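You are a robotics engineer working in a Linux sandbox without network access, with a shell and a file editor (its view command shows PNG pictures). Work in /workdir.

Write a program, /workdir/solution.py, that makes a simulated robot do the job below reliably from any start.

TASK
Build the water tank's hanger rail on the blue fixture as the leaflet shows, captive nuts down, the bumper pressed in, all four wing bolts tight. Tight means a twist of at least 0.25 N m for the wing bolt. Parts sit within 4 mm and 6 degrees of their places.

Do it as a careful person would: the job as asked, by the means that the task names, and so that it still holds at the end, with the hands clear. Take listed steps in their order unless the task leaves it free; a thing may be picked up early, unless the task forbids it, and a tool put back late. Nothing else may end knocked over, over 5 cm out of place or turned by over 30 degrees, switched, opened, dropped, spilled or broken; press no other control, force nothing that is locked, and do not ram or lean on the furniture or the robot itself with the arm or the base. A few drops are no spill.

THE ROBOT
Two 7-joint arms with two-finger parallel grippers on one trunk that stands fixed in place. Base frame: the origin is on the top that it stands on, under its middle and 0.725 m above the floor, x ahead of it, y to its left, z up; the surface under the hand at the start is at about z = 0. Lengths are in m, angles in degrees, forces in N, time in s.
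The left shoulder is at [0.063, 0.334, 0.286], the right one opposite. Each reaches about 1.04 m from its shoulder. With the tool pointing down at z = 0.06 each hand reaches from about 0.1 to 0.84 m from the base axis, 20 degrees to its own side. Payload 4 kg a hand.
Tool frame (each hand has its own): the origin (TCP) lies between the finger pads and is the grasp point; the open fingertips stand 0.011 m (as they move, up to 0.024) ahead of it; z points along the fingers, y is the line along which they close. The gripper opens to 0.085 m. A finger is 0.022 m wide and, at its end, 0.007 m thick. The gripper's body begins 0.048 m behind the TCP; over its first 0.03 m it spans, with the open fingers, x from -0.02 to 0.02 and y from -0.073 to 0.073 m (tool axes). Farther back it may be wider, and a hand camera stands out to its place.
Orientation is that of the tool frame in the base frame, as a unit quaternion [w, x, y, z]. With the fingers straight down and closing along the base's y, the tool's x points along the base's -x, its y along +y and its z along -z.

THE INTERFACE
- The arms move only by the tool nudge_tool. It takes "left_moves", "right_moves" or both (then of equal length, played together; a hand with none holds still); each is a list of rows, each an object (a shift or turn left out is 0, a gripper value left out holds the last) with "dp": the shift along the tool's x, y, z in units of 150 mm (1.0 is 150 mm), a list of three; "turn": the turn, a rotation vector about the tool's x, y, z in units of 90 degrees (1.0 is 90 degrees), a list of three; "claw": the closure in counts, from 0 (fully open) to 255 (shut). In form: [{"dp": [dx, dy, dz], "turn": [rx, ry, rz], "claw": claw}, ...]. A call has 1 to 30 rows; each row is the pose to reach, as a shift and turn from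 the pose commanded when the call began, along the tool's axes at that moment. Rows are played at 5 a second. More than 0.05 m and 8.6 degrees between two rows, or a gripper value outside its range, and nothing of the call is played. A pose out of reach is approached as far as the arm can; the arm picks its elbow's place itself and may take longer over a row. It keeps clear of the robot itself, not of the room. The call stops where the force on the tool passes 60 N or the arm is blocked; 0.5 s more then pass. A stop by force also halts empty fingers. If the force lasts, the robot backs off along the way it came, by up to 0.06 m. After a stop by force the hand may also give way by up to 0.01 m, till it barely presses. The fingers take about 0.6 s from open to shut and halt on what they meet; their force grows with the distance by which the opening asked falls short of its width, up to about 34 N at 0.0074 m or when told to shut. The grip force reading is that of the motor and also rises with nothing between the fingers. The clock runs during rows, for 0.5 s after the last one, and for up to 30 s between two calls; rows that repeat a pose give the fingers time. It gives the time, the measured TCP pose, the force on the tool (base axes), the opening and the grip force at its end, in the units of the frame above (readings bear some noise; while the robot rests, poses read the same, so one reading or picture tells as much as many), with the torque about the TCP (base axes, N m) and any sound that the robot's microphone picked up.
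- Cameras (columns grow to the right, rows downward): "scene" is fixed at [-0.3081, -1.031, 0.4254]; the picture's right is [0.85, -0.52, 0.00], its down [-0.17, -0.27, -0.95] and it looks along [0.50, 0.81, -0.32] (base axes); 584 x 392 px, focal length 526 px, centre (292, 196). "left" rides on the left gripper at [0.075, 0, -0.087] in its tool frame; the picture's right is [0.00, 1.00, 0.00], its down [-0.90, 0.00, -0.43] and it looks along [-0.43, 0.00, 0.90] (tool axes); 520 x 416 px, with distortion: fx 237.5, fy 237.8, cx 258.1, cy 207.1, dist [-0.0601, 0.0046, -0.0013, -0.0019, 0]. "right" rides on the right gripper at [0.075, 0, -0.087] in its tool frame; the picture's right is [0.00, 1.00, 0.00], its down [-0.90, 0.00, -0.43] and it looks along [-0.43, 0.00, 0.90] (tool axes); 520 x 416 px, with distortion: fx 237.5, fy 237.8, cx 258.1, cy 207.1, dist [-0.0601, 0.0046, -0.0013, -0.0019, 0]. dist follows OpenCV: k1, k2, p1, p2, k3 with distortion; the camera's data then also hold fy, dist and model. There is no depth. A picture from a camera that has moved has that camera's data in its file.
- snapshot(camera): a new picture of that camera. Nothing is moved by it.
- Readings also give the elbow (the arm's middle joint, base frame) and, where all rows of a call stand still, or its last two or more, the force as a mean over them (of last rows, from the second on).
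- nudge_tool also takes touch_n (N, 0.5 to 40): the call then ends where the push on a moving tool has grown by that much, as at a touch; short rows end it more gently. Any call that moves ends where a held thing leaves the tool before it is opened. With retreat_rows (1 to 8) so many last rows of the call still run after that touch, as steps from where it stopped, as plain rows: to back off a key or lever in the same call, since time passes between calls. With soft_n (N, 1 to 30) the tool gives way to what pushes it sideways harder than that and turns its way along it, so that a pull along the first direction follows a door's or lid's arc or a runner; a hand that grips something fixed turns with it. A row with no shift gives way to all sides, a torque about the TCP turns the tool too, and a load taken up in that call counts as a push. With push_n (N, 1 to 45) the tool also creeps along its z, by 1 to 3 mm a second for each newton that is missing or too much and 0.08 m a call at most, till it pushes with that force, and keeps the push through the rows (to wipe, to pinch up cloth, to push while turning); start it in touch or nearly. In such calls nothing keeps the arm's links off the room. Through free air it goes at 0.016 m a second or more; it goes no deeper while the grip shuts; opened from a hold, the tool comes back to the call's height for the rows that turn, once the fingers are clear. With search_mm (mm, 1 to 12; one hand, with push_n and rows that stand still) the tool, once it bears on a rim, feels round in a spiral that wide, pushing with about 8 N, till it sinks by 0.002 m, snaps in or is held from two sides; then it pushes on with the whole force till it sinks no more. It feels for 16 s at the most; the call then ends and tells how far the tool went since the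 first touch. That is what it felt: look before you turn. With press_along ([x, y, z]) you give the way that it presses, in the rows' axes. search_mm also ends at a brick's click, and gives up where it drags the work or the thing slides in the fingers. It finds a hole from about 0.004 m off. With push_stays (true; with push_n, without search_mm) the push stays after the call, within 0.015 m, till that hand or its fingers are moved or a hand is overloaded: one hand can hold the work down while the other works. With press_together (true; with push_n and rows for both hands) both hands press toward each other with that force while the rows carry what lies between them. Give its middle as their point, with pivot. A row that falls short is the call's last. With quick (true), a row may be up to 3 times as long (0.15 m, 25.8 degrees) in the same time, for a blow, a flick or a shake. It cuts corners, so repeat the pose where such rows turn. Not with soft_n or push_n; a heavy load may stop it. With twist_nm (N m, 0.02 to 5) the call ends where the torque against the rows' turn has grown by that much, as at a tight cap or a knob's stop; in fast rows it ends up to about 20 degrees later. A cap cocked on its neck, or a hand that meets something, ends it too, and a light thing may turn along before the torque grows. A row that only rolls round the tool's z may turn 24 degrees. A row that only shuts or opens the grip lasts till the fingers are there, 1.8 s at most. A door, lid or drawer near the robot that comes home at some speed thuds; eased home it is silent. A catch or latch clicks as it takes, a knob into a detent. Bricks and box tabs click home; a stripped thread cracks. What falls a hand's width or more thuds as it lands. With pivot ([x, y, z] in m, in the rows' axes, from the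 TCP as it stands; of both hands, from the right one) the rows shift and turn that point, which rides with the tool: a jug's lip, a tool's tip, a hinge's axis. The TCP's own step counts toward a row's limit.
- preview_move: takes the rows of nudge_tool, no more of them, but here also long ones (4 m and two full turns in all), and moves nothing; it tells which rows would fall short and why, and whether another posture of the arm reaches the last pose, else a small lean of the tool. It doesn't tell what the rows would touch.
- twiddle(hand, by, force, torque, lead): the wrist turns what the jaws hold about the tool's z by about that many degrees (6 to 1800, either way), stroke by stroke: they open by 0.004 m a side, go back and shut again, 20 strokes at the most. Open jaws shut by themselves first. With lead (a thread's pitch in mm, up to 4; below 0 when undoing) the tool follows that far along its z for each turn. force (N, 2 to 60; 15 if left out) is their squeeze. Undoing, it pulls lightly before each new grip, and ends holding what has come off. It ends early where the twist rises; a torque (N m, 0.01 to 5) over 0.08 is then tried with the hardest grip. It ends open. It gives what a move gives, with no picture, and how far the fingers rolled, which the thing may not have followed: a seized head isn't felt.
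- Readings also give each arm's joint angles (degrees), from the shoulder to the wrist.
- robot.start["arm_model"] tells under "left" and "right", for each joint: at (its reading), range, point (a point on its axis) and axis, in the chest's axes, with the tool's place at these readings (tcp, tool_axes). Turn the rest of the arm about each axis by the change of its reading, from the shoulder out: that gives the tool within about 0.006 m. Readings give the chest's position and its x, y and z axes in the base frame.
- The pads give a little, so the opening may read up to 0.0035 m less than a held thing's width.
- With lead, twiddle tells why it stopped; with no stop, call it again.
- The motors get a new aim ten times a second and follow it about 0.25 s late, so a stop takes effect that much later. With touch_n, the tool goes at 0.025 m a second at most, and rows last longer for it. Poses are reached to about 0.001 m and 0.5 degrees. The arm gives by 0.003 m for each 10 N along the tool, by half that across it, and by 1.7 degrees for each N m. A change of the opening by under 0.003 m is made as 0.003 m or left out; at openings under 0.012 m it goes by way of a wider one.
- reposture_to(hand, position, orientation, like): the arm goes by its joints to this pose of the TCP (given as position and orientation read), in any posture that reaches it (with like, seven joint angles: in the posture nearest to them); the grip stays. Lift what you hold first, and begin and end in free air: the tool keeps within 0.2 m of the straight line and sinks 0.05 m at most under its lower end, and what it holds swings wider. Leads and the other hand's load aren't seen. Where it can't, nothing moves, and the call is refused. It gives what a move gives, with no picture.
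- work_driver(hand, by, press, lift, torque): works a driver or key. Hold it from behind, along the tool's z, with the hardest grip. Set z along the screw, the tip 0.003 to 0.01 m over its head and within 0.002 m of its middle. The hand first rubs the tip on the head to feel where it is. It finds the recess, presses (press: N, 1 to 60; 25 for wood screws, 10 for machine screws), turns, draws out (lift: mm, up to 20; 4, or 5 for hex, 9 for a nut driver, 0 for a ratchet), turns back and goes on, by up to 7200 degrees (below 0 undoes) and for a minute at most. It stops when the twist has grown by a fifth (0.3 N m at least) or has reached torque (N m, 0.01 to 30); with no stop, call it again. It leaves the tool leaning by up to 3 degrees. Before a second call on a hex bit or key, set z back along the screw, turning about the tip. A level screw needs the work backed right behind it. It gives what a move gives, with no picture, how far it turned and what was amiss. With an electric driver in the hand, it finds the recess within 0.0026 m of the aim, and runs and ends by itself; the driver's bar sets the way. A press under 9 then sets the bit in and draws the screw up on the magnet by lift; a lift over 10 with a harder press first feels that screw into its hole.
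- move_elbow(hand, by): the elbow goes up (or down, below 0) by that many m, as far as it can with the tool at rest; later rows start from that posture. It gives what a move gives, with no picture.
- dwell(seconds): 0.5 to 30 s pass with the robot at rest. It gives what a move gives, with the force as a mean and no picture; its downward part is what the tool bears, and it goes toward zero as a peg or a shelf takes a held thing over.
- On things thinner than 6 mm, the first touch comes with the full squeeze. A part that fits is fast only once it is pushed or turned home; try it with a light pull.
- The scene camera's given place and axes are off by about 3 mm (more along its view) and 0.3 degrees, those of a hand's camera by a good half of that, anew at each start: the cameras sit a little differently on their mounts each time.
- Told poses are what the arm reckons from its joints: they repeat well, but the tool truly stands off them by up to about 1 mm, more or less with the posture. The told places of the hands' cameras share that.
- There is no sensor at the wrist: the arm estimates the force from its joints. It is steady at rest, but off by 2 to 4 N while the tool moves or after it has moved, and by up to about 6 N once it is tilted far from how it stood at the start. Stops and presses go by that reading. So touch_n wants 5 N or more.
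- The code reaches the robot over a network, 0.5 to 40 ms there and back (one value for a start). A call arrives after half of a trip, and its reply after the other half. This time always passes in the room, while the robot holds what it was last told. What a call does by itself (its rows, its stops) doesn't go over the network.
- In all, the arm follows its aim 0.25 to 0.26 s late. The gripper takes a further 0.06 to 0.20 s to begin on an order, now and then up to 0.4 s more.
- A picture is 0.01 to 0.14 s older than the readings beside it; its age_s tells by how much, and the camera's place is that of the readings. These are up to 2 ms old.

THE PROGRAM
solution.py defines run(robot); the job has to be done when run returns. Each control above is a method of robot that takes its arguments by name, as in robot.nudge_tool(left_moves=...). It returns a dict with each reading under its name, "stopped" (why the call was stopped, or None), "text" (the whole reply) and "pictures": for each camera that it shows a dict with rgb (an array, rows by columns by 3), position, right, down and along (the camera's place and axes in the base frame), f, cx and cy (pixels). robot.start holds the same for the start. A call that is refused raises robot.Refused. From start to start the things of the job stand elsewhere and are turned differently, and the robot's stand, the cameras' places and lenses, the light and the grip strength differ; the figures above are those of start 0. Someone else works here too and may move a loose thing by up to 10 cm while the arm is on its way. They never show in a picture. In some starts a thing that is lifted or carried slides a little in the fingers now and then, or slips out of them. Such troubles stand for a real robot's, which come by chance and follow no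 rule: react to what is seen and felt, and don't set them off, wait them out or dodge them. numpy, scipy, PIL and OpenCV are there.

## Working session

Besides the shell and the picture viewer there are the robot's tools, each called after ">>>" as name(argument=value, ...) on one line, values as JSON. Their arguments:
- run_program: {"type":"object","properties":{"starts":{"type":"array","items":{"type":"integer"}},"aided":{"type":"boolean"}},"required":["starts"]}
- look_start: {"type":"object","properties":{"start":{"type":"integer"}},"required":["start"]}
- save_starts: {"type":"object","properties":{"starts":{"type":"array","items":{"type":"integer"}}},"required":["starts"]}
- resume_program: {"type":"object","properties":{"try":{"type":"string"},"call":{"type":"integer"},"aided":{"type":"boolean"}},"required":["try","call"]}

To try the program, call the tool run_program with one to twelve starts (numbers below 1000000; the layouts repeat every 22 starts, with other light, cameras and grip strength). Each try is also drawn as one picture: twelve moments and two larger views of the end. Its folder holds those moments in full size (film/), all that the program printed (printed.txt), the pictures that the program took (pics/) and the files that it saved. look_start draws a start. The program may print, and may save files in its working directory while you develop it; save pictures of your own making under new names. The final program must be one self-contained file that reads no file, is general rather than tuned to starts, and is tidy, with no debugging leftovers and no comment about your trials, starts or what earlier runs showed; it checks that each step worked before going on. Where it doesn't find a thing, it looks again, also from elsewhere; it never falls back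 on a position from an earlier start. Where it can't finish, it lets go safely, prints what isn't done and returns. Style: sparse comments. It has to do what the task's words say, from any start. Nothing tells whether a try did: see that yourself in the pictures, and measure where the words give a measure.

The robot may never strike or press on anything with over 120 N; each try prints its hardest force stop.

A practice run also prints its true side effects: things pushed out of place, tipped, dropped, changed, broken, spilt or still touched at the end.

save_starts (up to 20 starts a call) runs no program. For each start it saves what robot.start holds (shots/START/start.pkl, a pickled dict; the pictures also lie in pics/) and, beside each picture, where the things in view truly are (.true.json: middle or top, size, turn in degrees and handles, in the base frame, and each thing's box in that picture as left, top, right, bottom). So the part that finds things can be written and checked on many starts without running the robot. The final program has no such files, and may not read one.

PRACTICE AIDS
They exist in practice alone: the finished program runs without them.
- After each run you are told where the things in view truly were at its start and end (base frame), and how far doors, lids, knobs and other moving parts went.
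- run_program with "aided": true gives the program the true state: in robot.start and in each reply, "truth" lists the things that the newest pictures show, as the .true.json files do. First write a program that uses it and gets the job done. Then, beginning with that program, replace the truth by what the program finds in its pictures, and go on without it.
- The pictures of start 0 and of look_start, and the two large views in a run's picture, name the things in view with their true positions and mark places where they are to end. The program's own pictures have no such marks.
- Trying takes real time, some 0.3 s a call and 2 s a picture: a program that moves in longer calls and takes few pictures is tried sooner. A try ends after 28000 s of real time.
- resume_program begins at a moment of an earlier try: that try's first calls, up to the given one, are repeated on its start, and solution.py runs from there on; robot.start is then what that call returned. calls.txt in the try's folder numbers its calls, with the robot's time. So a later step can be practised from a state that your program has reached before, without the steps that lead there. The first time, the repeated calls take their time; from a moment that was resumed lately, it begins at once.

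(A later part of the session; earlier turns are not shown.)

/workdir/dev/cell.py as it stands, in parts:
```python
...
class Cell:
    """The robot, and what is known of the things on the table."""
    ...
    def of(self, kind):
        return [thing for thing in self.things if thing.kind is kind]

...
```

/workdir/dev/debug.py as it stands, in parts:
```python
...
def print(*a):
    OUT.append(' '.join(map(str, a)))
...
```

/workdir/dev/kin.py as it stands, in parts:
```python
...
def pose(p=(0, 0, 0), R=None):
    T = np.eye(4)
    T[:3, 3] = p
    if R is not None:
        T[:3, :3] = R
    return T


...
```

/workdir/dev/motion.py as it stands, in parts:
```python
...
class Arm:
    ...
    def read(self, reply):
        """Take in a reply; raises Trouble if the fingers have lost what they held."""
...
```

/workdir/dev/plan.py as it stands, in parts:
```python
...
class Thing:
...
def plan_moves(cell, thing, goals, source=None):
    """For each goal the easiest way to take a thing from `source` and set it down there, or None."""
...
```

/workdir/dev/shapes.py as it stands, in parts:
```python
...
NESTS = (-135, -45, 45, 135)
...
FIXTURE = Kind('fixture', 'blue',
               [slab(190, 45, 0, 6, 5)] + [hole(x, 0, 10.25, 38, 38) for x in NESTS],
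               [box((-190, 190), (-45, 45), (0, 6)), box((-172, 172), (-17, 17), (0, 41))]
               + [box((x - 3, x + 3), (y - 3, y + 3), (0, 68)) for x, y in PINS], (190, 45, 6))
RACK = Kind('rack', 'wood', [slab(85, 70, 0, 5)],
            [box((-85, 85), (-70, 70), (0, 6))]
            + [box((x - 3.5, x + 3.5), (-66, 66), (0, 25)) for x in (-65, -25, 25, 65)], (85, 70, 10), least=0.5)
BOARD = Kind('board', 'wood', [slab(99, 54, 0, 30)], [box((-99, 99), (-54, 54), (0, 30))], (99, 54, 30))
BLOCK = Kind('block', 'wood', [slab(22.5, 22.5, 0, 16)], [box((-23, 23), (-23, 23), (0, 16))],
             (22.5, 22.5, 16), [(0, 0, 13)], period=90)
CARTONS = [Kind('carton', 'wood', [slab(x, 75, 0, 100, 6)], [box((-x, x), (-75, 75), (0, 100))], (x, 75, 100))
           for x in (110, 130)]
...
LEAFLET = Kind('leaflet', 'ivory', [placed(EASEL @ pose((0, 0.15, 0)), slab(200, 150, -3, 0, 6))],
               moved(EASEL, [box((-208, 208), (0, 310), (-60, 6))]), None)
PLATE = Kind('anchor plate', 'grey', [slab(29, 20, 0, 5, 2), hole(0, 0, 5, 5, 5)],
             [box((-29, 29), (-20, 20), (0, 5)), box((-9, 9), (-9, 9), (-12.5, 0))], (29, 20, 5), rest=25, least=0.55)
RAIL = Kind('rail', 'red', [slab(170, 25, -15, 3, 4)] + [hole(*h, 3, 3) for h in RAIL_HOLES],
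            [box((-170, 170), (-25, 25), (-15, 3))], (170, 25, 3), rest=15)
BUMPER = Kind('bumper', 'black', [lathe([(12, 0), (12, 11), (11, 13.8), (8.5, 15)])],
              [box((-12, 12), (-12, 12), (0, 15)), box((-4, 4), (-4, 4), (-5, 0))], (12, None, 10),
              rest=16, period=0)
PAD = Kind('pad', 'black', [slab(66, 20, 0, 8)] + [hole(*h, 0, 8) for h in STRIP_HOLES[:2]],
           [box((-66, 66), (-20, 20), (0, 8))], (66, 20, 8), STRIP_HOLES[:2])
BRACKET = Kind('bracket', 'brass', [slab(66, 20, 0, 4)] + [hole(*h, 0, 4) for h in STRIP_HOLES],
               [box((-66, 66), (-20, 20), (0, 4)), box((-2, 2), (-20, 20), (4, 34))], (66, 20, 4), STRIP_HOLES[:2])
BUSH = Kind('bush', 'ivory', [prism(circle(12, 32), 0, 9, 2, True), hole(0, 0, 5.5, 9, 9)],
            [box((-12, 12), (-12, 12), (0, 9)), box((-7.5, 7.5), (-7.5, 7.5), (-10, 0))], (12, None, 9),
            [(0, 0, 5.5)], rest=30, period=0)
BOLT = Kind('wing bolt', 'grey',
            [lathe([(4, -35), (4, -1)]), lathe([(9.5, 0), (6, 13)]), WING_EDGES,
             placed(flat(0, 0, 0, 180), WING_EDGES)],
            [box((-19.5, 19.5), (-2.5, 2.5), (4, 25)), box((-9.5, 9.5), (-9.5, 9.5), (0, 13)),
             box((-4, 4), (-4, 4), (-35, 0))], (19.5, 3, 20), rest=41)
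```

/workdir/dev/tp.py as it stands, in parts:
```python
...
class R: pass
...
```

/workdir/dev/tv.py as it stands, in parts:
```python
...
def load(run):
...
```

```bash
cd /workdir/dev; cat plan.py cell.py
```

```text
# ---------------------------------------------------------------- planning

CLUTTER = 0.105
HOVER = 0.045
LEANS = (0, 12, -12, 22, -22, 30, -30, 37, -37, 44, -44, 52, -52, 60, -60)
ROUND = tuple(range(0, 360, 15))


class Thing:
    def __init__(self, kind, T):
        self.kind, self.T = kind, T
        self.seated = self.tight = self.lost = False
        self.slots, self.failed = [], []

    @property
    def boxes(self):
        return [] if self.lost else moved(self.T, self.kind.boxes)


class Grip:
    """A way to hold a part: across `width`, between two heights of it (mm), the camera toward a heading."""

    def __init__(self, width, low, high, headings=(0, 180), cost=0.0, along=0.0):
        self.width, self.low, self.high, self.along = width / 1000, low / 1000, high / 1000, along / 1000
        self.headings, self.cost = headings, cost
        self.wide, self.loose = self.width + 0.016, max(0.014, self.width + 0.009)

    def tool(self, heading, lean):
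        """The tool in the part's frame, with the pads' touch centred on the part."""
        R = pointing_down(heading, lean)
        x, z = np.meshgrid(np.linspace(-0.011, 0.011, 23), tip_ahead(self.width) - np.linspace(0, 0.037, 38))
        pad = np.c_[x.ravel(), np.zeros(x.size), z.ravel()] @ R.T
        lift = self.low - pad[:, 2].min()
        touch = pad[pad[:, 2] + lift <= self.high].mean(0)
        return pose((self.along - touch[0], -touch[1], lift), R)


GRIPS = {PLATE: [Grip(40, -5, 5), Grip(58, -2, 5, (90, 270), cost=3)],
         RAIL: [Grip(50, -12, 3, cost=abs(x) / 8, along=x) for x in (0, 20, -20)],
         BUMPER: [Grip(24, 1.5, 12, ROUND)],
         PAD: [Grip(40, 1.5, 8, cost=abs(x) / 8, along=x) for x in (0, 25, -25)],
         BRACKET: [Grip(4, 14, 34, (90, 270))],
         BUSH: [Grip(24, 1.5, 9, ROUND)],
         BOLT: [Grip(4.4, 14, 25)]}

Plan = collections.namedtuple('Plan', 'thing arm grip lean hold start goal end cost')


def best_stance(arm, tools, width, obstacles, near, costs=0.0):
    """Of these tool poses the best one that the arm can come down to: (cost, index, posture above it)."""
    q, usable = arm.postures(tools)
    cost = (np.abs(q - near).max(2) / 150 + ramp(arm.chain.slack(q), 30, 6) + ramp(np.abs(q[..., 4]), 70, 125)
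            + np.reshape(costs, (-1, 1)))
    if usable.any():
        usable[usable] = arm.clearance(q[usable], obstacles, width, [], False) >= 0
    for k in np.argsort(np.where(usable, cost, np.inf), axis=None)[:usable.sum()]:
        i, j = divmod(k, 2)
        path = arm.follow(q[i, j], [shifted(tools[i], z * UP) for z in (0.015, 0.04, 0.08, 0.12)])
        if path is not None and arm.clearance(path, obstacles, width, [], False).min() >= 0:
            return cost[i, j], i, path[-1]
    return None


def plan_moves(cell, thing, goals, source=None):
    """For each goal the easiest way to take a thing from `source` and set it down there, or None."""
    source = thing.T if source is None else source
    yaws = (0, 180) if thing.kind.period and thing.kind is not BOLT else ROUND
    obstacles = cell.obstacles(thing)
    best = [None] * len(goals)
    for lean, grip, arm in itertools.product(LEANS, GRIPS[thing.kind], cell.arms):
        cost = grip.cost + (abs(lean) / 20) ** 2 + 4 * thing.failed.count((arm.name, lean))
        wanted = [k for k, plan in enumerate(best) if not plan or plan.cost > cost + 0.3]
        if not wanted or thing.kind is PAD and abs(lean) > 40:
            continue
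        holds = [grip.tool(heading, lean) for heading in grip.headings]
        pick = best_stance(arm, [source @ G for G in holds], grip.wide, obstacles, arm.joints)
        for k in wanted if pick else ():
            hold, ways = holds[pick[1]], [goals[k] @ flat(0, 0, 0, yaw) for yaw in yaws]
            put = best_stance(arm, [S @ hold for S in ways], grip.loose, obstacles, pick[2])
            if put and (not best[k] or cost + pick[0] + put[0] < best[k].cost):
                best[k] = Plan(thing, arm, grip, lean, hold, pick[2], ways[put[1]], put[2], cost + pick[0] + put[0])
    return best


def plan_direct(cell, things, goals):
    """Match parts to places; of the moves that can be made, the hardest comes first."""
    plans = [plan_moves(cell, thing, goals) for thing in things]
    pairs = zip(*linear_sum_assignment([[plan.cost if plan else 100 for plan in row] for row in plans]))
    return max((plans[i][j] for i, j in pairs if plans[i][j]), key=lambda plan: plan.cost, default=None)


def plan_relay(cell, thing, goals):
    """A move to a spare place, from where the part can be taken on to one of the goals."""
    plans = [plan for plan in plan_moves(cell, thing, cell.spare_places(thing)) if plan]
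    for plan in sorted(plans, key=lambda plan: plan.cost)[:10]:
        if any(plan_moves(cell, thing, goals, plan.goal)):
            return plan
    return None


Draw = collections.namedtuple('Draw', 'thing arm width tool start shift')


def plan_draw(cell, thing, goals):
    """A push with the fingertips that slides a part over the table to where it can be gripped."""
    hx, hy, top = thing.kind.face
    obstacles = cell.obstacles(thing)
    for far, heading in itertools.product((0.03, 0.05, 0.08), (90, 270, 0, 180)):
        way = turn('z', yaw_of(thing.T) + heading)[:, 0]
        after = Thing(thing.kind, shifted(thing.T, (far + 0.01) * way))
        if not cell.free(after, thing) or not any(plan_moves(cell, thing, goals, shifted(thing.T, far * way))):
            continue
        depth, widths = (hy, (0.06, 0.03)) if heading % 180 else (hx, (0.014,))
        for width, lean, side, arm in itertools.product(widths, (0, 12, 22, 30, 37), (0, 180), cell.arms):
            R = pointing_down(yaw_of(thing.T) + heading + side, lean if side else -lean)
            tip = R @ (0, 0, tip_ahead(width)) + 0.011 * (way * math.cos(math.radians(lean))
                                                          - UP * math.sin(math.radians(lean)))
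            height = top / 1000 + thing.kind.rest
            back = depth / 1000 + 0.0025 + 0.55 * height * math.tan(math.radians(lean))
            tool = pose(thing.T[:3, 3] * (1, 1, 0) - back * way + 0.45 * height * UP - tip, R)
            shift = (far + 0.005) * way
            stance = best_stance(arm, [tool], width, obstacles, arm.joints)
            if stance and best_stance(arm, [shifted(tool, shift)], width, obstacles, stance[2]):
                return Draw(thing, arm, width, tool, stance[2], shift)
    return None


def plan_strokes(cell, bolt):
    """The arm, and the tool's first pose, for half turns of a bolt with the most room round them."""
    grip, obstacles = GRIPS[BOLT][0], cell.obstacles(bolt)
    best = None
    for arm, yaw in itertools.product(cell.arms, ROUND):
        tools = [flat(*bolt.T[:2, 3], 0.069, yaw - by) @ grip.tool(0, 0) for by in range(0, 181, 20)]
        q, usable = arm.postures(tools)
        for j in np.nonzero(usable.all(0))[0]:
            if np.abs(np.diff(q[:, j], axis=0)).max() < 40:
                room = arm.clearance(q[:, j], obstacles, SWEEP, [], False).min()
                score = arm.chain.slack(q[:, j]).min() - 0.1 * np.abs(q[:, j, 6]).max()
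                if room > 0 and (not best or score > best[0]):
                    best = score, arm, yaw
    return best and best[1:]


SWEEP = 0.048


# ---------------------------------------------------------------- the work place

TABLE = box((-300, 900), (-1200, 1200), (-100, 0))
WANTED = {RACK: 1, BOARD: 1, RAIL: 1, PAD: 2, BRACKET: 2, BUMPER: 1}
LEVEL = (4, 4, 0, 0, 0, 4)


class Cell:
    """The robot, and what is known of the things on the table."""

    def __init__(self, robot):
        self.robot, self.reply = robot, robot.start
        self.arms = [Arm(self, name) for name in HANDS]
        self.slab = box((-300, 900), (-1200, 1200), (-100, 1000 * CLUTTER))
        self.things = []
        self.fixture = None

    def of(self, kind):
        return [thing for thing in self.things if thing.kind is kind]

    def room(self):
        """The walls, the leaflet and the cartons; what hasn't been seen yet gets a wide berth."""
        front = box((700, 900), (-1200, 1200), (0, 1500))
        if self.fixture is None:
            return [front]
        y = 1000 * self.fixture.T[1, 3]
        out = [front, box((-500, 900), (y + 625, y + 800), (0, 1500)), box((-500, 900), (y - 900, y - 780), (0, 1500))]
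        out += [b for kind in (LEAFLET, *CARTONS) for thing in self.of(kind) for b in thing.boxes]
        if not self.of(LEAFLET):
            out += moved(flat(0.415, y / 1000, 0, -90) @ EASEL, [box((-290, 290), (0, 320), (-100, 0))])
        return out

    def obstacles(self, but=None):
        return self.room() + [TABLE] + [b for thing in self.things if thing is not but
                                        and thing.kind not in (LEAFLET, *CARTONS) for b in thing.boxes]

    def free(self, thing, but=None, room=0.003):
        """Whether a thing would stand clear of all the others."""
        pairs = list(itertools.product(thing.boxes, [b for b in self.obstacles(but) if b is not TABLE]))
        return box_gaps(*stack([a for a, _ in pairs]), *stack([b for _, b in pairs])).min() > room

    def slots(self, kind):
        """Where parts of a kind are kept."""
        return [holder.T @ pose((x / 1000, y / 1000, kind.rest))
                for holder in self.things for part, x, y in holder.slots if part is kind]

    def spare_places(self, thing):
        """Where a part may be set down for a while: an empty slot, or for a flat part the bare table."""
        places = self.slots(thing.kind)
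        if places:
            return [T for T in places if all(gap(T, other.T)[0] > 0.02 for other in self.of(thing.kind))]
        y = self.fixture.T[1, 3]
        places = [flat(x, y + dy, thing.kind.rest, 90) for dy in (0, 0.15, -0.15, 0.3, -0.3) for x in (0.31, 0.35)]
        return [T for T in places if self.free(Thing(thing.kind, T), thing, 0.02)]

    def seen_by(self, view, thing):
        """The view, told what may hide this thing."""
        return view.among([b for other in self.things if other is not thing
                           and np.linalg.norm(other.T[:3, 3] - thing.T[:3, 3]) < 0.22 for b in other.boxes])

    def nearest_arm(self, point):
        return min(self.arms, key=lambda arm: np.linalg.norm(arm.chain.shoulder[:2] - point[:2]))

    def area(self):
        y = self.fixture.T[1, 3]
        return np.array([-0.02, y - 0.58]), np.array([0.48, y + 0.58])

    def find(self, kind, views, count, low, high, z=None):
        """Add up to `count` things of a kind that lie level in these pictures and aren't known yet."""
        found = []
        for view in views:
            for score, T in spot(kind, view, kind.rest if z is None else z, low, high, count + 2):
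                T, met, shown = fit(kind, T, [view], LEVEL if kind.period else LEVEL[:5] + (0,))
                if score > 0.42 and met > kind.least:
                    found.append((score + met - np.linalg.norm(T[:3, 3] - view.camera[:3, 3]), T))
        new = []
        for _, T in sorted(found, key=lambda f: -f[0]):
            rivals = [t for t in self.things if t.kind is kind or {t.kind, kind} <= {*WANTED, FIXTURE}]
            if len(new) < count and not any(overlap(Thing(kind, T), other) for other in rivals):
                new.append(Thing(kind, T))
                self.things.append(new[-1])
        return new

    def find_fixture(self, views):
        stations = [(x, y) for x in (0.25, 0.4) for y in (0.1, -0.1, 0.35, -0.35)]
        fresh = views
        while not self.find(FIXTURE, fresh, 1, (0.05, -0.5), (0.45, 0.5)):
            if not stations:
                raise Trouble('the fixture was not found')
            point = np.array([*stations.pop(0), 0])
            fresh = [self.nearest_arm(point).view(point, 0.42, (180, 90, -90))]
        self.fixture = self.of(FIXTURE)[0]
        T = self.fixture.T
        self.fixture.T = flat(*T[:3, 3], wrap(yaw_of(T) - 90, 180) + 90)

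    def calibrate(self, arm):
        """Look at the fixture from all sides, which tells how the camera sits on its mount."""
        T, views = self.fixture.T, []
        away = T[:3, 3] - arm.chain.shoulder * (1, 1, 0)
        point = T[:3, 3] + 0.03 * UP + T[:3, 0] * np.sign(away @ T[:3, 0]) * (0.05 if np.linalg.norm(away) < 0.3 else 0)
        for yaw in (180, 90, 0, -90):
            try:
                views.append(arm.view(point, 0.25, (yaw,), (25, 10, 40)))
            except Trouble:
                continue
        if len(views) < 3:
            raise Trouble(f'the {arm.name} camera could not be checked against the fixture')
        T, met = calibrate(views, T)
        if met < 0.6:
            raise Trouble('the fixture does not look as expected')
        return T, views

    def find_scenery(self, views):
        y = self.fixture.T[1, 3]
        for kind, view, side in zip(CARTONS, views, (-1, 1)):
            for score, T in spot(kind, view, 0, (0.45, y + 0.42 * side - 0.12), (0.66, y + 0.42 * side + 0.12), 1):
                self.things.append(Thing(kind, fit(kind, T, [view], LEVEL, (8, 6, 4, 2))[0]))
        T = hunt(LEAFLET, flat(0.455, y, 0, -90), views, [(99, 3), (48, 3), (0, 0), (0, 0), (0, 0), (6, 1)])
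        T, met, _ = fit(LEAFLET, T, views, LEVEL)
        if met > 0.45:
            self.things.append(Thing(LEAFLET, T))

    def survey(self):
        left, right = self.arms
        views = [arm.view(np.array([0.33, side * 0.2, 0]), 0.45, (180,)) for arm, side in ((left, 1), (right, -1))]
        self.find_fixture(views)
        y = self.fixture.T[1, 3]
        ahead = [arm.view(np.array([0.42, y + side * 0.3, 0]), 0.42, (0,)) for arm, side in ((right, -1), (left, 1))]
        places = []
        for arm in sorted(self.arms, key=lambda arm: abs(arm.chain.shoulder[1] - y)):
            arm.other.park()
            places.append(self.calibrate(arm)[0])
        self.fixture.T = between(*places, 0.5)
        self.find_scenery(ahead)
        views += ahead
        stations = [np.array([x, y + dy, 0]) for x in (0.17, 0.35) for dy in (0.35, -0.35, 0.15, -0.15)]
        while True:
            for kind, count in WANTED.items():
                if len(self.of(kind)) < count:
                    self.find(kind, views, count - len(self.of(kind)), *self.area())
            missing = [kind.name for kind, count in WANTED.items() if len(self.of(kind)) < count]
            if not missing:
                break
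            if not stations:
                raise Trouble('not found: ' + ', '.join(missing))
            views = [self.any_view(stations.pop(0), 0.33)]
        self.things.append(Thing(BLOCK, shifted(self.of(BUMPER)[0].T, -BUMPER.rest * UP)))
        self.things[-1].slots = [(BUMPER, 0, 0)]
        self.fill(RACK)
        self.fill(BOARD)

    def any_view(self, point, height, yaws=(0, 90, 180, 270)):
        arm = self.nearest_arm(point)
        try:
            return arm.view(point, height, yaws, (25, 10, 40))
        except Trouble:
            return arm.other.view(point, height, yaws, (25, 10, 40))

    def fill(self, kind):
        """Look closely at the rack or the board and add the parts that it holds."""
        holder = self.of(kind)[0]
        view = self.any_view(holder.T[:3, 3] + np.array([0, 0, 0.03]), 0.3)
        holder.T = fit(kind, holder.T, [view], LEVEL, (6, 4, 3, 2, 1.5))[0]
        if kind is RACK:
            slots = [(PLATE, x, y) for x in (-45, 45) for y in (-40, 40)]
        else:
            def ivory(side):
                ring = [apply(holder.T, np.c_[circle(9, 8, x, 31 * side), np.full(8, 39)] / 1000) for x in SLOTS]
                uv = view.project(np.array(ring))
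                return (BUSH.colour(view.pick(view.rgb, uv)) * view.pick(view.clear, uv)).sum()

            side = max((-1, 1), key=ivory)
            slots = [(part, x, y * side) for part, y in ((BUSH, 31), (BOLT, -31)) for x in SLOTS]
        holder.slots = slots
        self.things += [Thing(part, T) for part in (PLATE, BUSH, BOLT) if not self.of(part) for T in self.slots(part)]


def overlap(one, other):
    pairs = list(itertools.product(one.boxes, other.boxes))
    return box_gaps(*stack([a for a, _ in pairs]), *stack([b for _, b in pairs])).min() < -0.003
```

```bash
cd /workdir/dev; cat job.py debug.py
```

```text
# ---------------------------------------------------------------- handling

# The leaflet's steps: the kind, its places along the fixture, the height of its seat, and how far
# above the seat it first meets something (mm).
Step = collections.namedtuple('Step', 'kind places height entry')
STEPS = [Step(PLATE, NESTS, 41, 28), Step(RAIL, (0,), 46, 23), Step(BUMPER, (0,), 49, 6), Step(PAD, (-90, 90), 49, 20),
         Step(BRACKET, (-90, 90), 57, 12), Step(BUSH, NESTS, 61, 11), Step(BOLT, NESTS, 78, 28)]
WIDE_REACH = (6, 4, 3, 2, 1.5, 1.5)


def refit(cell, thing, view, spread=LEVEL):
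    spread = spread if thing.kind.period else spread[:5] + (0,)
    T, met, shown = fit(thing.kind, thing.T, [cell.seen_by(view, thing)], spread, WIDE_REACH)
    note('refit', thing, T, met, shown)
    return T, met


def confirm(cell, thing, view, spread=LEVEL):
    """Correct where a part lies; raises Trouble if it isn't about where it was."""
    T, met = refit(cell, thing, view, spread)
    far, angle = gap(T, thing.T)
    if met < 0.55:
        thing.lost = True
        raise Trouble(f'a {thing.kind.name} is no longer where it was')
    thing.T = T
    if far > 0.006 or angle > 8:
        raise Trouble(f'a {thing.kind.name} has shifted')


def seek(cell, thing):
    """Find a part that was moved or has slipped from the fingers."""
    kind, point = thing.kind, thing.T[:3, 3] * (1, 1, 0)
    for yaws in ((0, 90, 180, 270), (180,), (0,), (90,), (270,)):
        try:
            view = cell.any_view(point, 0.3, yaws)
        except Trouble:
            continue
        places = [T for T in cell.slots(kind) if all(t.lost or gap(T, t.T)[0] > 0.02 for t in cell.of(kind))]
        if not cell.slots(kind):
            places = [T for _, T in spot(kind, view, kind.rest, point[:2] - 0.16, point[:2] + 0.16, 4)]
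        for T in places:
            guess = Thing(kind, T)
            guess.T, met = refit(cell, guess, view)
            if met > 0.7 and not any(overlap(guess, other) for other in cell.of(kind) if not other.lost):
                thing.T, thing.lost = guess.T, False
                return
    raise RuntimeError(f'a {kind.name} was not found again')


def take(cell, plan):
    """Grip a part and lift it a little; returns how it lies in the tool's frame."""
    thing, arm, grip = plan.thing, plan.arm, plan.grip
    arm.other.park()
    arm.jaws(grip.wide)
    arm.travel(plan.start)
    arm.move(shifted(thing.T @ plan.hold, HOVER * UP))
    confirm(cell, thing, arm.look())
    aim = thing.T @ plan.hold
    arm.move(shifted(aim, 0.022 * UP), rest=0)
    arm.move(aim, step=0.004, touch_n=10)
    confirm(cell, thing, arm.look(), (1.5, 1.5, 0, 0, 0, 1.5))
    if abs(arm.jaws(0) - grip.width + 0.001) > 0.003:
        arm.jaws(grip.wide)
        raise Trouble(f'the fingers missed a {thing.kind.name}')
    carried = inv(plan.hold)
    carried[[0, 2], 3] = (inv(arm.tool) @ thing.T)[[0, 2], 3]
    arm.hold(thing, carried, grip.width)
    in_hand(cell, arm, carried)
    arm.move(shifted(arm.tool, HOVER * UP), step=0.015)
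    return carried


def in_hand(cell, arm, carried):
    thing, view = arm.held, arm.look()
    T, met, shown = fit(thing.kind, view.tool @ carried, [cell.seen_by(view, thing)], (2, 0.5, 2, 0, 3, 0), WIDE_REACH,
                        view.tool @ pose(carried[:3, 3]))
    note('held', thing, T, met, view.tool @ carried)
    return inv(view.tool) @ T


def lower(arm, aim, entry, firm):
    """Set the held part down at the tool pose `aim`; returns by how much it stays above it."""
    arm.move(shifted(aim, (entry + 0.003) * UP))
    arm.line(shifted(aim, -0.004 * UP), step=0.002, touch_n=8)
    note('short', arm.tool[2, 3] - aim[2, 3])
    if firm or arm.tool[2, 3] - aim[2, 3] > 0.002:
        down = (arm.tool[:3, :3].T @ -UP).tolist()
        arm.play([{}] * 3, push_n=firm or 12, search_mm=4, press_along=down)
        note('searched', arm.tool[2, 3] - aim[2, 3])
    return arm.tool[2, 3] - aim[2, 3]


def put(cell, plan, carried, entry):
    thing, arm = plan.thing, plan.arm
    arm.travel(plan.end)
    aim = plan.goal @ inv(carried)
    for attempt in range(3):
        arm.move(shifted(aim, max(HOVER, entry + 0.02) * UP))
        in_hand(cell, arm, carried)
        if lower(arm, aim, entry, 45 if thing.kind is BUMPER else 0) < 0.002:
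            break
    else:
        raise RuntimeError(f'a {thing.kind.name} does not go home')
    arm.release(plan.grip.loose)
    thing.T = plan.goal
    arm.move(shifted(arm.tool, HOVER * UP), step=0.015)
    refit(cell, thing, arm.look(), (2, 2, 2, 2, 2, 2))


def draw_clear(cell, draw):
    thing, arm = draw.thing, draw.arm
    arm.other.park()
    arm.jaws(draw.width)
    arm.travel(draw.start)
    arm.move(shifted(draw.tool, HOVER * UP))
    was = thing.T
    confirm(cell, thing, arm.look())
    aim = shifted(draw.tool, thing.T[:3, 3] - was[:3, 3])
    arm.move(shifted(aim, 0.022 * UP), rest=0)
    arm.move(aim, step=0.004, touch_n=10)
    arm.line(shifted(aim, draw.shift), step=0.004, touch_n=15)
    way = draw.shift / np.linalg.norm(draw.shift)
    thing.T = shifted(thing.T, way * max(0, (arm.tool - aim)[:3, 3] @ way - 0.004))
    arm.move(shifted(arm.tool, 0.08 * UP - 0.01 * way), step=0.015)
    view = arm.look()
    thing.T = hunt(thing.kind, thing.T, [view], [(12, 2), (12, 2), (0, 0), (0, 0), (0, 0), (24, 3)])
    confirm(cell, thing, view)


def advance(cell, step, goals):
    """Make one move toward filling these places."""
    loose = [thing for thing in cell.of(step.kind) if not thing.seated]
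    for thing in loose:
        if thing.lost:
            seek(cell, thing)
    plan = direct = plan_direct(cell, loose, goals)
    for thing in loose:
        plan = plan or plan_relay(cell, thing, goals)
    if plan:
        note('plan' if direct else 'relay', plan.thing, plan)
        try:
            put(cell, plan, take(cell, plan), step.entry / 1000)
        except Trouble:
            plan.thing.failed.append((plan.arm.name, plan.lean))
            raise
        plan.thing.seated = plan is direct
        return
    for thing in loose:
        draw = not cell.slots(step.kind) and plan_draw(cell, thing, goals)
        if draw:
            note('draw', thing.kind.name, thing.T, draw.arm.name, draw.tool, np.round(draw.shift, 3))
            return draw_clear(cell, draw)
    raise RuntimeError(f'no way to handle a {step.kind.name}')


def assemble(cell, step):
    seats = [cell.fixture.T @ pose((x / 1000, 0, step.height / 1000)) for x in step.places]
    for _ in range(3 * len(seats) + 6):
        goals = [T for T in seats if not any(t.seated and gap(t.T, T)[0] < 0.01 for t in cell.of(step.kind))]
        if not goals:
            return
        checkpoint(cell)
        try:
            advance(cell, step, goals)
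        except Trouble as why:
            note('TROUBLE', why)
            if any(arm.held for arm in cell.arms):
                raise RuntimeError('trouble while holding')
    raise RuntimeError(f'a {step.kind.name} would not go into its place')


def tighten(cell, bolt):
    """Run a wing bolt down by half turns till it resists."""
    arm, first = plan_strokes(cell, bolt)
    grip = GRIPS[BOLT][0]

    def tool(yaw, z):
        return flat(*bolt.T[:2, 3], z, yaw) @ grip.tool(0, 0)

    def wings():
        return first - (first - yaw_of(bolt.T)) % 180

    arm.other.park()
    arm.jaws(grip.wide)
    above = shifted(tool(wings(), bolt.T[2, 3]), 0.1 * UP)
    arm.go([above])
    arm.move(shifted(above, (HOVER - 0.1) * UP))
    view = arm.look()
    bolt.T = hunt(BOLT, bolt.T, [cell.seen_by(view, bolt)], [(2, 1), (2, 1), (0, 0), (0, 0), (0, 0), (90, 6)])
    bolt.T = refit(cell, bolt, view, (1, 1, 0, 0, 0, 5))[0]
    yaw, z = yaw_of(above) + wrap(wings() - yaw_of(above), 180), bolt.T[2, 3]
    yaw = first - 90 + wrap(yaw - first + 90)
    arm.move(shifted(tool(yaw, z), 0.022 * UP))
    arm.move(tool(yaw, z), step=0.004, touch_n=10)
    arm.jaws(0)
    lift = arm.tool[2, 3] - z
    for stroke in range(20):
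        turns = np.linspace(yaw, first - 180, 10)[1:]
        stopped = arm.play(arm.rows([tool(a, z) for a in (*turns, turns[-1])]), twist_nm=0.4, push_n=4)
        z = arm.tool[2, 3] - lift
        if stopped:
            arm.play([{'turn': [0, 0, 5 / 90]}] * 3)
            note('twist', arm.torque[2], z, stroke)
            if arm.torque[2] > 0.5:
                break
        yaw = first - 90 + wrap(yaw_of(arm.tool) - first + 90)
        if yaw < first - 170:
            turns = np.linspace(yaw, first, 10)
            arm.play([{'claw': claw_for(SWEEP)}] + arm.rows([tool(a, z) for a in (*turns, first, first)]))
            arm.jaws(0)
            yaw = first
    arm.jaws(grip.wide)
    bolt.T = flat(*bolt.T[:2, 3], z, yaw_of(arm.tool))
    arm.move(shifted(arm.tool, HOVER * UP), step=0.015)
    refit(cell, bolt, arm.look(), (1, 1, 3, 0, 0, 5))
    bolt.tight = True


def build(cell):
    for step in STEPS:
        assemble(cell, step)
    for bolt in sorted(cell.of(BOLT), key=lambda bolt: abs(bolt.T[1, 3] - cell.fixture.T[1, 3])):
        if not bolt.tight:
            checkpoint(cell)
            tighten(cell, bolt)
    for arm in cell.arms:
        arm.park()


def run(robot):
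    cell = Cell(robot)
    cell.survey()
    build(cell)


# ---- development only
import pickle, os, time, traceback
LOG = []
OUT = []
_print = print
def print(*a):
    OUT.append(' '.join(map(str, a)))
STATE = {'calls': 0, 'reply': None}
def fmt(T): return '(%.1f %.1f %.1f|%.1f t%.1f)' % (*(T[:3, 3] * 1000), yaw_of(T), tilt_of(T))
def diff(A, B):
    return 'd(%.1f %.1f %.1f|%.1f %.1f %.1f)' % (*((B - A)[:3, 3] * 1000), *np.degrees(rotvec(B[:3, :3] @ A[:3, :3].T)))
def truth_near(kind, T):
    c = [t for t in (STATE.get('truth') or []) if kind.name in t['name']]
    if not c: return ''
    mid = np.array([corners(B, h) for B, h in kind.boxes]).reshape(-1, 3)
    mid = apply(T, (mid.min(0) + mid.max(0)) / 2)
    t = min(c, key=lambda t: np.linalg.norm(np.array(t['centre']) - mid))
    return 'truth-est[%.1f %.1f %.1f y%.0f]' % (*((np.array(t['centre']) - mid) * 1000), wrap(t['yaw'] - yaw_of(T), 180))
def note(what, *a):
    if what == 'refit':
        s = '%s %s %s met %.2f n%d %s' % (a[0].kind.name, fmt(a[1]), diff(a[0].T, a[1]), a[2], a[3], truth_near(a[0].kind, a[1]))
        LOG[-1]['fits'].append((a[0].kind.name, a[1]))
    elif what == 'held':
        s = '%s %s met %.2f %s' % (a[0].kind.name, diff(a[3], a[1]), a[2], truth_near(a[0].kind, a[3]))
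        LOG[-1]['fits'].append((a[0].kind.name, a[1]))
    elif what in ('plan', 'relay'):
        p = a[1]
        s = '%s %s lean %.0f grip %.0f from %s to %s cost %.1f' % (a[0].kind.name, p.arm.name, math.degrees(math.asin(np.clip(p.hold[2, 0], -1, 1))), p.grip.width * 1000, fmt(a[0].T), fmt(p.goal), p.cost)
    else:
        s = ' '.join(fmt(x) if isinstance(x, np.ndarray) and x.shape == (4, 4) else '%.4f' % x if isinstance(x, float) else str(x) for x in a)
    print('* [c%d p%d] %s %s' % (STATE['calls'], len(LOG) - 1, what, s))
class Spy:
    def __init__(s, robot): s.r = robot; s.start = robot.start; s.Refused = robot.Refused
    def __getattr__(s, name):
        f = getattr(s.r, name)
        def call(**k):
            STATE['calls'] += 1
            try: r = f(**k)
            except s.Refused as e:
                print('  c%d %s REFUSED %s' % (STATE['calls'], name, e)); raise
            if r.get('truth'): STATE['truth'] = r['truth']
            if 'heard' in r and 'keys' not in STATE: STATE['keys'] = 1; print('  heard key', repr(r['heard']))
            if name in ('snapshot', 'preview_move'): return r
            h = k.get('hand') or ('left' if 'left_moves' in k else 'right' if 'right_moves' in k else None)
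            if h:
                opts = {a: (np.round(b, 2).tolist() if not isinstance(b, (str, bool)) else b) for a, b in k.items() if a not in ('left_moves', 'right_moves', 'hand', 'position', 'orientation', 'like', 'press_along')}
                extra = [l for l in r['text'].split('\n') if l.strip() and not l.startswith(('left_', 'right_', 'clock', 'chest', 'left joints', 'right joints'))]
                print('  c%d t%.0f %s %s %s p%s f%s m%s w%.1f g%.0f %s %s' % (STATE['calls'], r['clock'], name[:5], h[0], opts or '', np.round(np.array(r[h + '_position']) * 1000, 1).tolist(), np.round(r[h + '_ft_force'], 0).tolist(), np.round(r[h + '_torque'], 2).tolist(), r[h + '_grip_width'] * 1000, r[h + '_grasp_force'], 'STOP ' + r['stopped'].split('; the commanded')[0] if r['stopped'] else '', '|'.join(l for l in extra if not l.startswith(('stopped in', 'stops so')))[:300]))
            return r
        return call
def _look(self):
    r = self.robot.snapshot(camera=self.name)
    picture = r['pictures'][self.name]
    view = View(picture, self)
    LOG.append(dict(cam=self.name, picture=picture, tool=self.tool, width=self.width, q=self.joints, mount=self.mount, white=self.white, load=self.load, truth=r.get('truth'), fits=[], call=STATE['calls']))
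    return view
Arm.look = _look
KINDS = [FIXTURE, RACK, BOARD, BLOCK, *CARTONS, LEAFLET, PLATE, RAIL, BUMPER, PAD, BRACKET, BUSH, BOLT]
POINTS = {}
def checkpoint(cell):
    POINTS[STATE['calls']] = dict(things=[(KINDS.index(t.kind), {k: v for k, v in vars(t).items() if k not in ('kind', 'slots')}, [(KINDS.index(p), x, y) for p, x, y in t.slots]) for t in cell.things],
        arms=[dict(mount=a.mount, white=a.white, parked=a.parked) for a in cell.arms], model=cell.robot.start['arm_model'], reply={k: v for k, v in cell.reply.items() if k != 'pictures'})
    POINTS[STATE['calls']] = copy.deepcopy(POINTS[STATE['calls']])
    print('* checkpoint', STATE['calls'])
def restore(robot, folder, call):
    P = pickle.load(open('/workdir/runs/%s/points.pkl' % folder, 'rb'))[call]
    robot.start = {**P['reply'], **robot.start, 'arm_model': P['model']}
    STATE['calls'] = call
    cell = Cell(robot)
    for k, d, slots in P['things']:
        t = Thing(KINDS[k], d['T']); vars(t).update(d); cell.things.append(t); t.slots = [(KINDS[p], x, y) for p, x, y in slots]
    cell.fixture = cell.of(FIXTURE)[0]
    for a, d in zip(cell.arms, P['arms']): vars(a).update(d)
    return cell
_run = run
RESUME = None
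def resumed(cell): build(cell)
def run(robot):
    robot = Spy(robot)
    try:
        if RESUME: resumed(restore(robot, *RESUME))
        else: _run(robot)
    except Exception:
        print(traceback.format_exc()); _print(OUT[-1][-160:])
    finally:
        open('out.txt', 'w').write('\n'.join(OUT) + '\n')
        pickle.dump(LOG, open('log.pkl', 'wb')); pickle.dump(POINTS, open('points.pkl', 'wb'))
```

```bash
cd /workdir; cat dev/tp.py dev/tv.py dev/pv.py; ls runs/019_start0 runs/019_start0/*/ | head -40; tail -30 runs/019_start0/out.txt | cut -c1-250
```

```text
import pickle, json, sys, time, os
os.environ['OMP_NUM_THREADS']='1'
exec(''.join(open(f'/workdir/dev/{n}.py').read() for n in ('kin','solids','shapes','vision','motion','plan','cell','job')))
class R: pass
def fake(n):
    r=R(); r.start=pickle.load(open(f'/workdir/shots/{n}/start.pkl','rb'))
    s=Cell(r)
    th={}
    for c in ['scene','right','left']:
        for t in json.load(open(f'/workdir/shots/{n}/pics/000_{c}.true.json'))['things']: th[(t['name'],tuple(t['centre']))]=t
    th=list(th.values())
    y=0.215 if [t for t in th if 'rail' in t['name']][0]['centre'][1]>0 else -0.185
    s.fixture=Thing(FIXTURE,flat(0.21,y,0,90))
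    s.things=[s.fixture,Thing(CARTONS[0],flat(0.566,y-0.423,0,-85)),Thing(CARTONS[1],flat(0.565,y+0.41,0,-92)),Thing(LEAFLET,flat(0.46,y-0.03,0,-90))]
    for kind in (PLATE,RAIL,BUMPER,PAD,BRACKET,BUSH,BOLT):
        for t in th:
            if kind.name in t['name']: s.things.append(Thing(kind,flat(*t['centre'][:2],kind.rest,t['yaw'])))
    b=[t.T for t in s.things if t.kind is BUSH]
    if len(b)==4:
        s.things.append(Thing(BOARD,flat(*np.mean(b,0)[:2,3],0,yaw_of(b[0]))@pose((0,0.031,0))))
        s.things[-1].slots=[(part, x, y) for part, y in ((BUSH, -31), (BOLT, 31)) for x in SLOTS]
    b=[t.T for t in s.things if t.kind is PLATE]
    if len(b)>=3:
        loc=np.array([apply(inv(b[0]),T[:3,3]) for T in b]); c=(loc.max(0)+loc.min(0))/2
        s.things.append(Thing(RACK,b[0]@pose(c-[0,0,0.025])))
        s.things[-1].slots=[(PLATE, x, y) for x in (-45, 45) for y in (-40, 40)]
    return s
def one(n):
    c=fake(n) if isinstance(n,int) else real(n); t0=time.time(); o='%s %s'%(n,'A' if c.fixture.T[1,3]<0 else 'B')
    for st in STEPS:
        kind=st.kind; o+=' '+kind.name.split()[-1][:3]+':'
        goals=[c.fixture.T@pose((x/1000,0,st.height/1000)) for x in st.places]
        while goals and [t for t in c.of(kind) if not t.seated]:
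            loose=[t for t in c.of(kind) if not t.seated]
            p=d=plan_direct(c,loose,goals)
            for t in loose: p=p or plan_relay(c,t,goals)
            if p:
                o+='%s%s%d%s,'%('' if d else 'RELAY',p.arm.name[0],p.lean,'' if p.grip is GRIPS[kind][0] else '@%d'%(p.grip.along*1000 or p.grip.width*1000))
                p.thing.T=p.goal; p.thing.seated=p is d
                if d: goals=[g for g in goals if gap(g,p.goal)[0]>0.01]
                continue
            for t in loose: p=p or (not c.slots(kind) and plan_draw(c,t,goals))
            if p:
                o+='DRAW%s%d/%d,'%(p.arm.name[0],180-tilt_of(p.tool),np.linalg.norm(p.shift)*1000); p.thing.T=shifted(p.thing.T,p.shift*0.87); continue
            o+='FAIL,'; break
    o+=' tight:'+','.join((lambda p:'%s%d'%(p[0].name[0],p[1]) if p else 'FAIL')(plan_strokes(c,b)) for b in c.of(BOLT) if b.seated)
    return o+' %.0fs'%(time.time()-t0)
def real(run):
    import glob
    P=pickle.load(open(glob.glob(f'/workdir/runs/{run}/points.pkl')[0],'rb')); P=P[min(P)]
    KINDS = [FIXTURE, RACK, BOARD, BLOCK, *CARTONS, LEAFLET, PLATE, RAIL, BUMPER, PAD, BRACKET, BUSH, BOLT]
    r=R(); r.start={**P['reply'],'arm_model':P['model']}; cell=Cell(r)
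    for k, d, slots in P['things']:
        t = Thing(KINDS[k], d['T']); vars(t).update(d); cell.things.append(t); t.slots = [(KINDS[p], x, y) for p, x, y in slots]
    cell.fixture=cell.of(FIXTURE)[0]
    return cell
if __name__=='__main__':
    from multiprocessing import Pool
    for o in Pool().imap(one,[int(a) if a.isdigit() else a for a in sys.argv[1:]]): print(o,flush=True)
"""offline harness for the vision code"""
import pickle, json, sys, time
src=''.join(open(f'/workdir/dev/{n}.py').read() for n in ('kin','solids','shapes','vision'))
exec(src)
class FakeArm:
    def __init__(s,name): s.name=name; s.white=None; s.mount=np.eye(4); s.load=[]
def load(run):
    L=pickle.load(open(f'/workdir/runs/{run}/log.pkl','rb'))
    arms={h:FakeArm(h) for h in HANDS}; out=[]
    for l in L:
        if isinstance(l,tuple):
            p=l[2]; cam=l[1]
            if cam=='scene': out.append(None); continue
            a=arms[cam]
            if len(l)>4: a.tool,_,a.width=l[4][cam]
            else:
                u,_,vt=np.linalg.svd(np.array([p[k] for k in ('right','down','along')],float).T)
                a.tool=pose(p['position'],u@vt)@inv(CAMERA); a.width=0.085
        else:
            a=arms[l['cam']]; a.tool=l['tool']; a.width=l['width']; p=l['picture']
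        out.append(View(p,a))
    return out
def truth(s):
    th={}
    for c in ['scene','right','left']:
        for t in json.load(open(f'/workdir/shots/{s}/pics/000_{c}.true.json'))['things']: th[(t['name'],tuple(t['centre']))]=t
    return list(th.values())
def draw(view,items,fx=2,crop=None,gain=170,label='',mask=True):
    a=np.clip(view.rgb[:,:,::-1]*gain,0,255)
    if mask: a=a+(1-view.clear[...,None])*np.array([40,0,0])
    a=np.ascontiguousarray(cv2.resize(np.clip(a,0,255).astype(np.uint8),None,fx=fx,fy=fx,interpolation=cv2.INTER_CUBIC))
    for kind,T in items:
        _,uv,out=view.outline(kind,inv(view.camera)@T)
        for u in (uv+0.5)*fx-0.5: cv2.circle(a,(int(round(u[0]*16)),int(round(u[1]*16))),12,(0,255,0),-1,cv2.LINE_AA,4)
    if crop is not None:
        c,w,h=crop
        a=cv2.getRectSubPix(a,(int(w*fx),int(h*fx)),(float(c[0]*fx),float(c[1]*fx)))
    cv2.putText(a,label,(5,15),0,0.5,(0,255,255),1)
    return a
def tile(ims,cols,out='/tmp/a.png'):
    ims=list(ims)
    while len(ims)%cols: ims.append(ims[0]*0)
    cv2.imwrite(out,np.vstack([np.hstack(ims[i:i+cols]) for i in range(0,len(ims),cols)]))
def fmt(T): return '(%.1f %.1f %.1f | %.1f t%.1f)'%(*(T[:3,3]*1000),wrap(yaw_of(T)+90,180)-90,tilt_of(T))
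def calibrated(run):
    V=load(run)
    c=[(spot(FIXTURE,v,0,(0.18,-0.22),(0.24,0.25),1),v) for v in V[:2]]
    (sc,T),v=max(((a[0],v) for a,v in c if a),key=lambda a:a[0][0])
    T,met,n=fit(FIXTURE,T,[v],(5,5,0,0,0,5))
    calibrate(V[6:10],T); W,_=calibrate(V[10:14],T)
    return V,W
def nearest(th,name,T):
    c=[t for t in th if name in t['name']]
    if not c: return '?'
    t=min(c,key=lambda t:np.hypot(*(np.array(t['centre'][:2])-T[:2,3])))
    d=(T[:2,3]-t['centre'][:2])*1000
    return '[%.1f %.1f %.1f]'%(*d,wrap(yaw_of(T)-t['yaw'],180)) if np.hypot(*d)<15 else '[-]'
KINDS = {k.name:k for k in [FIXTURE, RACK, BOARD, BLOCK, LEAFLET, PLATE, RAIL, BUMPER, PAD, BRACKET, BUSH, BOLT]}
def job(run):
    L=pickle.load(open(f'/workdir/runs/{run}/log.pkl','rb')); last={l['cam']:l for l in L}; out=[]
    arms={h:FakeArm(h) for h in HANDS}
    for l in L:
        a=arms[l['cam']]; a.tool=l['tool']; a.width=l['width']; a.white=last[l['cam']]['white']; a.mount=last[l['cam']]['mount']; a.load=l['load']
        v=View(l['picture'],a); v.fits=[(KINDS[n],T) for n,T in l['fits']]; v.log=l; out.append(v)
    return out
"""pv.py RUN "[idx]" scale cols [crop w,h] [nofit]: pictures of a job run with their fits"""
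exec(open('/workdir/dev/tv.py').read())
V=job(sys.argv[1]); fx=float(sys.argv[3]); ims=[]
crop=eval(sys.argv[5]) if len(sys.argv)>5 else None
for i in eval(sys.argv[2]):
    ims.append(draw(V[i],[] if len(sys.argv)>6 else V[i].fits,fx,crop and ((260,crop[2] if len(crop)>2 else 215),*crop[:2]),label='p%d c%d'%(i,V[i].log['call']),mask=False))
tile(ims,int(sys.argv[4]))
runs/019_start0:
calls.txt
film
film.png
log.pkl
out.txt
pics
points.pkl
printed.txt
solution.py

runs/019_start0/film/:
00_0s.png
01_18s.png
02_50s.png
03_77s.png
04_101s.png
05_122s.png
06_129s.png
07_178s.png
08_198s.png
09_224s.png
10_250s.png
11_273s.png

runs/019_start0/pics/:
000_left.json
000_left.png
000_right.json
000_right.png
000_scene.json
000_scene.png
003_left.json
003_left.png
009_right.json
009_right.png
013_right.json
013_right.png
017_left.json
017_left.png
* [c99 p26] held anchor plate d(-0.0 -1.8 -0.4|3.2 -0.5 0.0) met 0.76 truth-est[-0.3 -0.7 -0.3 y0]
  c100 t261 nudge r  p[171.8, 101.7, 88.1] f[-1.0, -0.0, -3.0] m[0.09, -0.12, -0.08] w39.9 g34  
  c101 t262 nudge r  p[171.5, 101.6, 151.7] f[1.0, -1.0, -2.0] m[0.42, 0.17, 0.04] w39.9 g34  
  c102 t264 repos r  p[210.5, -49.4, 178.6] f[1.0, -0.0, -1.0] m[0.22, 0.2, -0.08] w39.9 g34  
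  c103 t266 nudge r  p[210.5, -49.9, 107.4] f[0.0, 0.0, -1.0] m[-0.02, 0.02, 0.08] w39.9 g34  
* [c104 p27] held anchor plate d(0.3 -0.5 0.1|-2.3 0.0 -0.0) met 0.86 truth-est[-0.7 0.0 0.4 y0]
  c105 t266 nudge r  p[210.9, -49.2, 90.1] f[0.0, -1.0, -2.0] m[0.17, 0.08, -0.14] w39.9 g34  
  c106 t271 nudge r {'touch_n': 8} p[210.9, -49.3, 59.0] f[1.0, -0.0, 0.0] m[0.04, 0.15, 0.0] w39.9 g34 STOP stopped in row 19 (right hand): the force on the tool changed by as much as was asked 
* [c106 p27] short -0.0001
  c107 t272 nudge r  p[210.9, -49.3, 59.0] f[1.0, -0.0, 1.0] m[0.06, 0.16, -0.01] w49.6 g0  
  c108 t273 nudge r  p[211.1, -49.1, 104.3] f[0.0, -0.0, -0.0] m[0.03, 0.08, 0.04] w49.6 g0  
* [c109 p28] refit anchor plate (211.3 -49.9 41.1|89.9 t3.7) d(0.8 -0.4 0.1|-3.6 -0.2 -0.0) met 0.92 n104 truth-est[-0.3 0.2 -0.4 y0]
* checkpoint 109
Traceback (most recent call last):
  File "solution.py", line 1538, in run
    else: _run(robot)
          ~~~~^^^^^^^
  File "solution.py", line 1454, in run
    build(cell)
    ~~~~~^^^^^^
  File "solution.py", line 1442, in build
    assemble(cell, step)
    ~~~~~~~~^^^^^^^^^^^^
  File "solution.py", line 1385, in assemble
    advance(cell, step, goals)
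    ~~~~~~~^^^^^^^^^^^^^^^^^^^
  File "solution.py", line 1374, in advance
    raise RuntimeError(f'no way to handle a {step.kind.name}')
RuntimeError: no way to handle a anchor plate
```

View /workdir/start0/pics/000_scene.png

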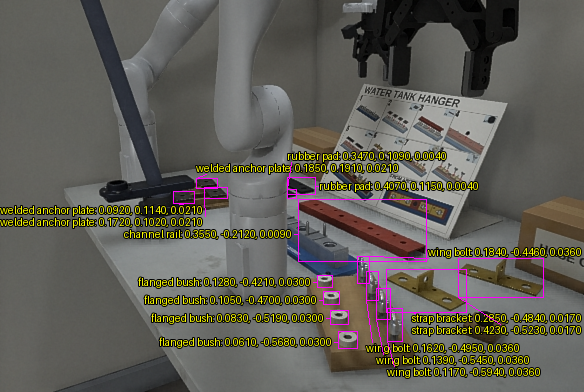

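View /workdir/start0/pics/000_left.png

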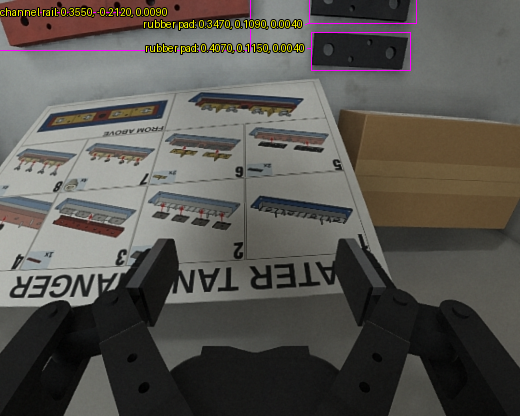

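```bash
cd /workdir; grep -E "^\* .*(plan|relay|TROUBLE|checkpoint)" runs/019_start0/out.txt | cut -c1-200; cat > /tmp/t1.py <<'E'
import sys; sys.argv=['x']
src=open('/workdir/dev/tp.py').read().split("if __name__")[0]
exec(src)
def real(run,call=None):
    P=pickle.load(open(f'/workdir/runs/{run}/points.pkl','rb')); P=P[call or min(P)]
    KINDS = [FIXTURE, RACK, BOARD, BLOCK, *CARTONS, LEAFLET, PLATE, RAIL, BUMPER, PAD, BRACKET, BUSH, BOLT]
    r=R(); r.start={**P['reply'],'arm_model':P['model']}; cell=Cell(r)
    for k, d, slots in P['things']:
        t = Thing(KINDS[k], d['T']); vars(t).update(d); cell.things.append(t); t.slots = [(KINDS[p], x, y) for p, x, y in slots]
    cell.fixture=cell.of(FIXTURE)[0]
    return cell
P=pickle.load(open('/workdir/runs/019_start0/points.pkl','rb')); print(list(P))
for call in P:
    c=real('019_start0',call)
    goals=[c.fixture.T@pose((x/1000,0,0.041)) for x in NESTS]
    print(call,[ (a.name,np.round(a.joints)) for a in c.arms])
    for t in c.of(PLATE):
        if not t.seated:
            print(np.round(t.T[:3,3],3),[p and (p.arm.name,p.lean,round(p.cost,1)) for p in plan_moves(c,t,goals)])
E
python3 /tmp/t1.py
```

```text
* checkpoint 47
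* [c47 p13] plan anchor plate right lean -22 grip 40 from (106.4 203.3 25.0|81.1 t0.0) to (210.4 -229.5 41.0|-90.0 t0.0) cost 5.3
* checkpoint 69
* [c69 p18] plan anchor plate right lean -12 grip 40 from (92.5 114.4 25.0|81.1 t0.0) to (210.4 -139.5 41.0|90.0 t0.0) cost 1.0
* checkpoint 89
* [c89 p23] plan anchor plate right lean 0 grip 40 from (171.5 102.0 25.0|81.1 t0.0) to (210.5 -49.5 41.0|90.0 t0.0) cost 0.4
* checkpoint 109
[47, 69, 89, 109]
47 [('left', array([  97.,   -2.,  -13.,  133.,   24.,   64., -133.])), ('right', array([ -39.,    6.,   -0.,  125.,   16.,   70., -150.]))]
[0.171 0.102 0.025] [('left', 0, np.float64(2.2)), ('left', -12, np.float64(1.8)), ('left', -12, np.float64(1.6)), ('right', 0, np.float64(1.2))]
[0.092 0.114 0.025] [None, None, ('right', -12, np.float64(1.7)), ('right', 0, np.float64(1.2))]
[0.185 0.191 0.025] [None, ('right', -22, np.float64(3.4)), ('right', -12, np.float64(1.9)), ('right', 0, np.float64(1.4))]
[0.106 0.203 0.025] [None, ('right', -22, np.float64(5.3)), None, ('right', -22, np.float64(4.8))]
69 [('left', array([ 46.,  -1.,  36., 108.,   1.,  73., -90.])), ('right', array([ 52.,  20.,  -5., 137.,  20.,  44.,  16.]))]
[0.171 0.102 0.025] [None, ('left', -12, np.float64(1.5)), ('right', -12, np.float64(1.0)), ('right', 0, np.float64(0.4))]
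[0.092 0.114 0.025] [None, None, ('right', -12, np.float64(1.0)), ('right', 0, np.float64(0.4))]
[0.185 0.191 0.025] [None, ('right', -22, np.float64(2.9)), ('right', -12, np.float64(1.3)), ('right', 0, np.float64(0.7))]
89 [('left', array([ 46.,  -1.,  36., 108.,   1.,  73., -90.])), ('right', array([ 56.,  20.,  -5., 130.,  11.,  41.,  21.]))]
[0.171 0.102 0.025] [None, ('left', -12, np.float64(1.5)), ('right', -12, np.float64(0.9)), ('right', 0, np.float64(0.4))]
[0.185 0.191 0.025] [None, ('right', -22, np.float64(2.9)), ('right', -12, np.float64(1.2)), ('right', 0, np.float64(0.6))]
109 [('left', array([ 46.,  -1.,  36., 108.,   1.,  73., -90.])), ('right', array([ 60.,  21.,  -2., 126.,   1.,  33.,  28.]))]
[0.185 0.191 0.025] [None, ('right', -22, np.float64(2.8)), ('right', -12, np.float64(1.2)), ('right', 0, np.float64(0.6))]
```

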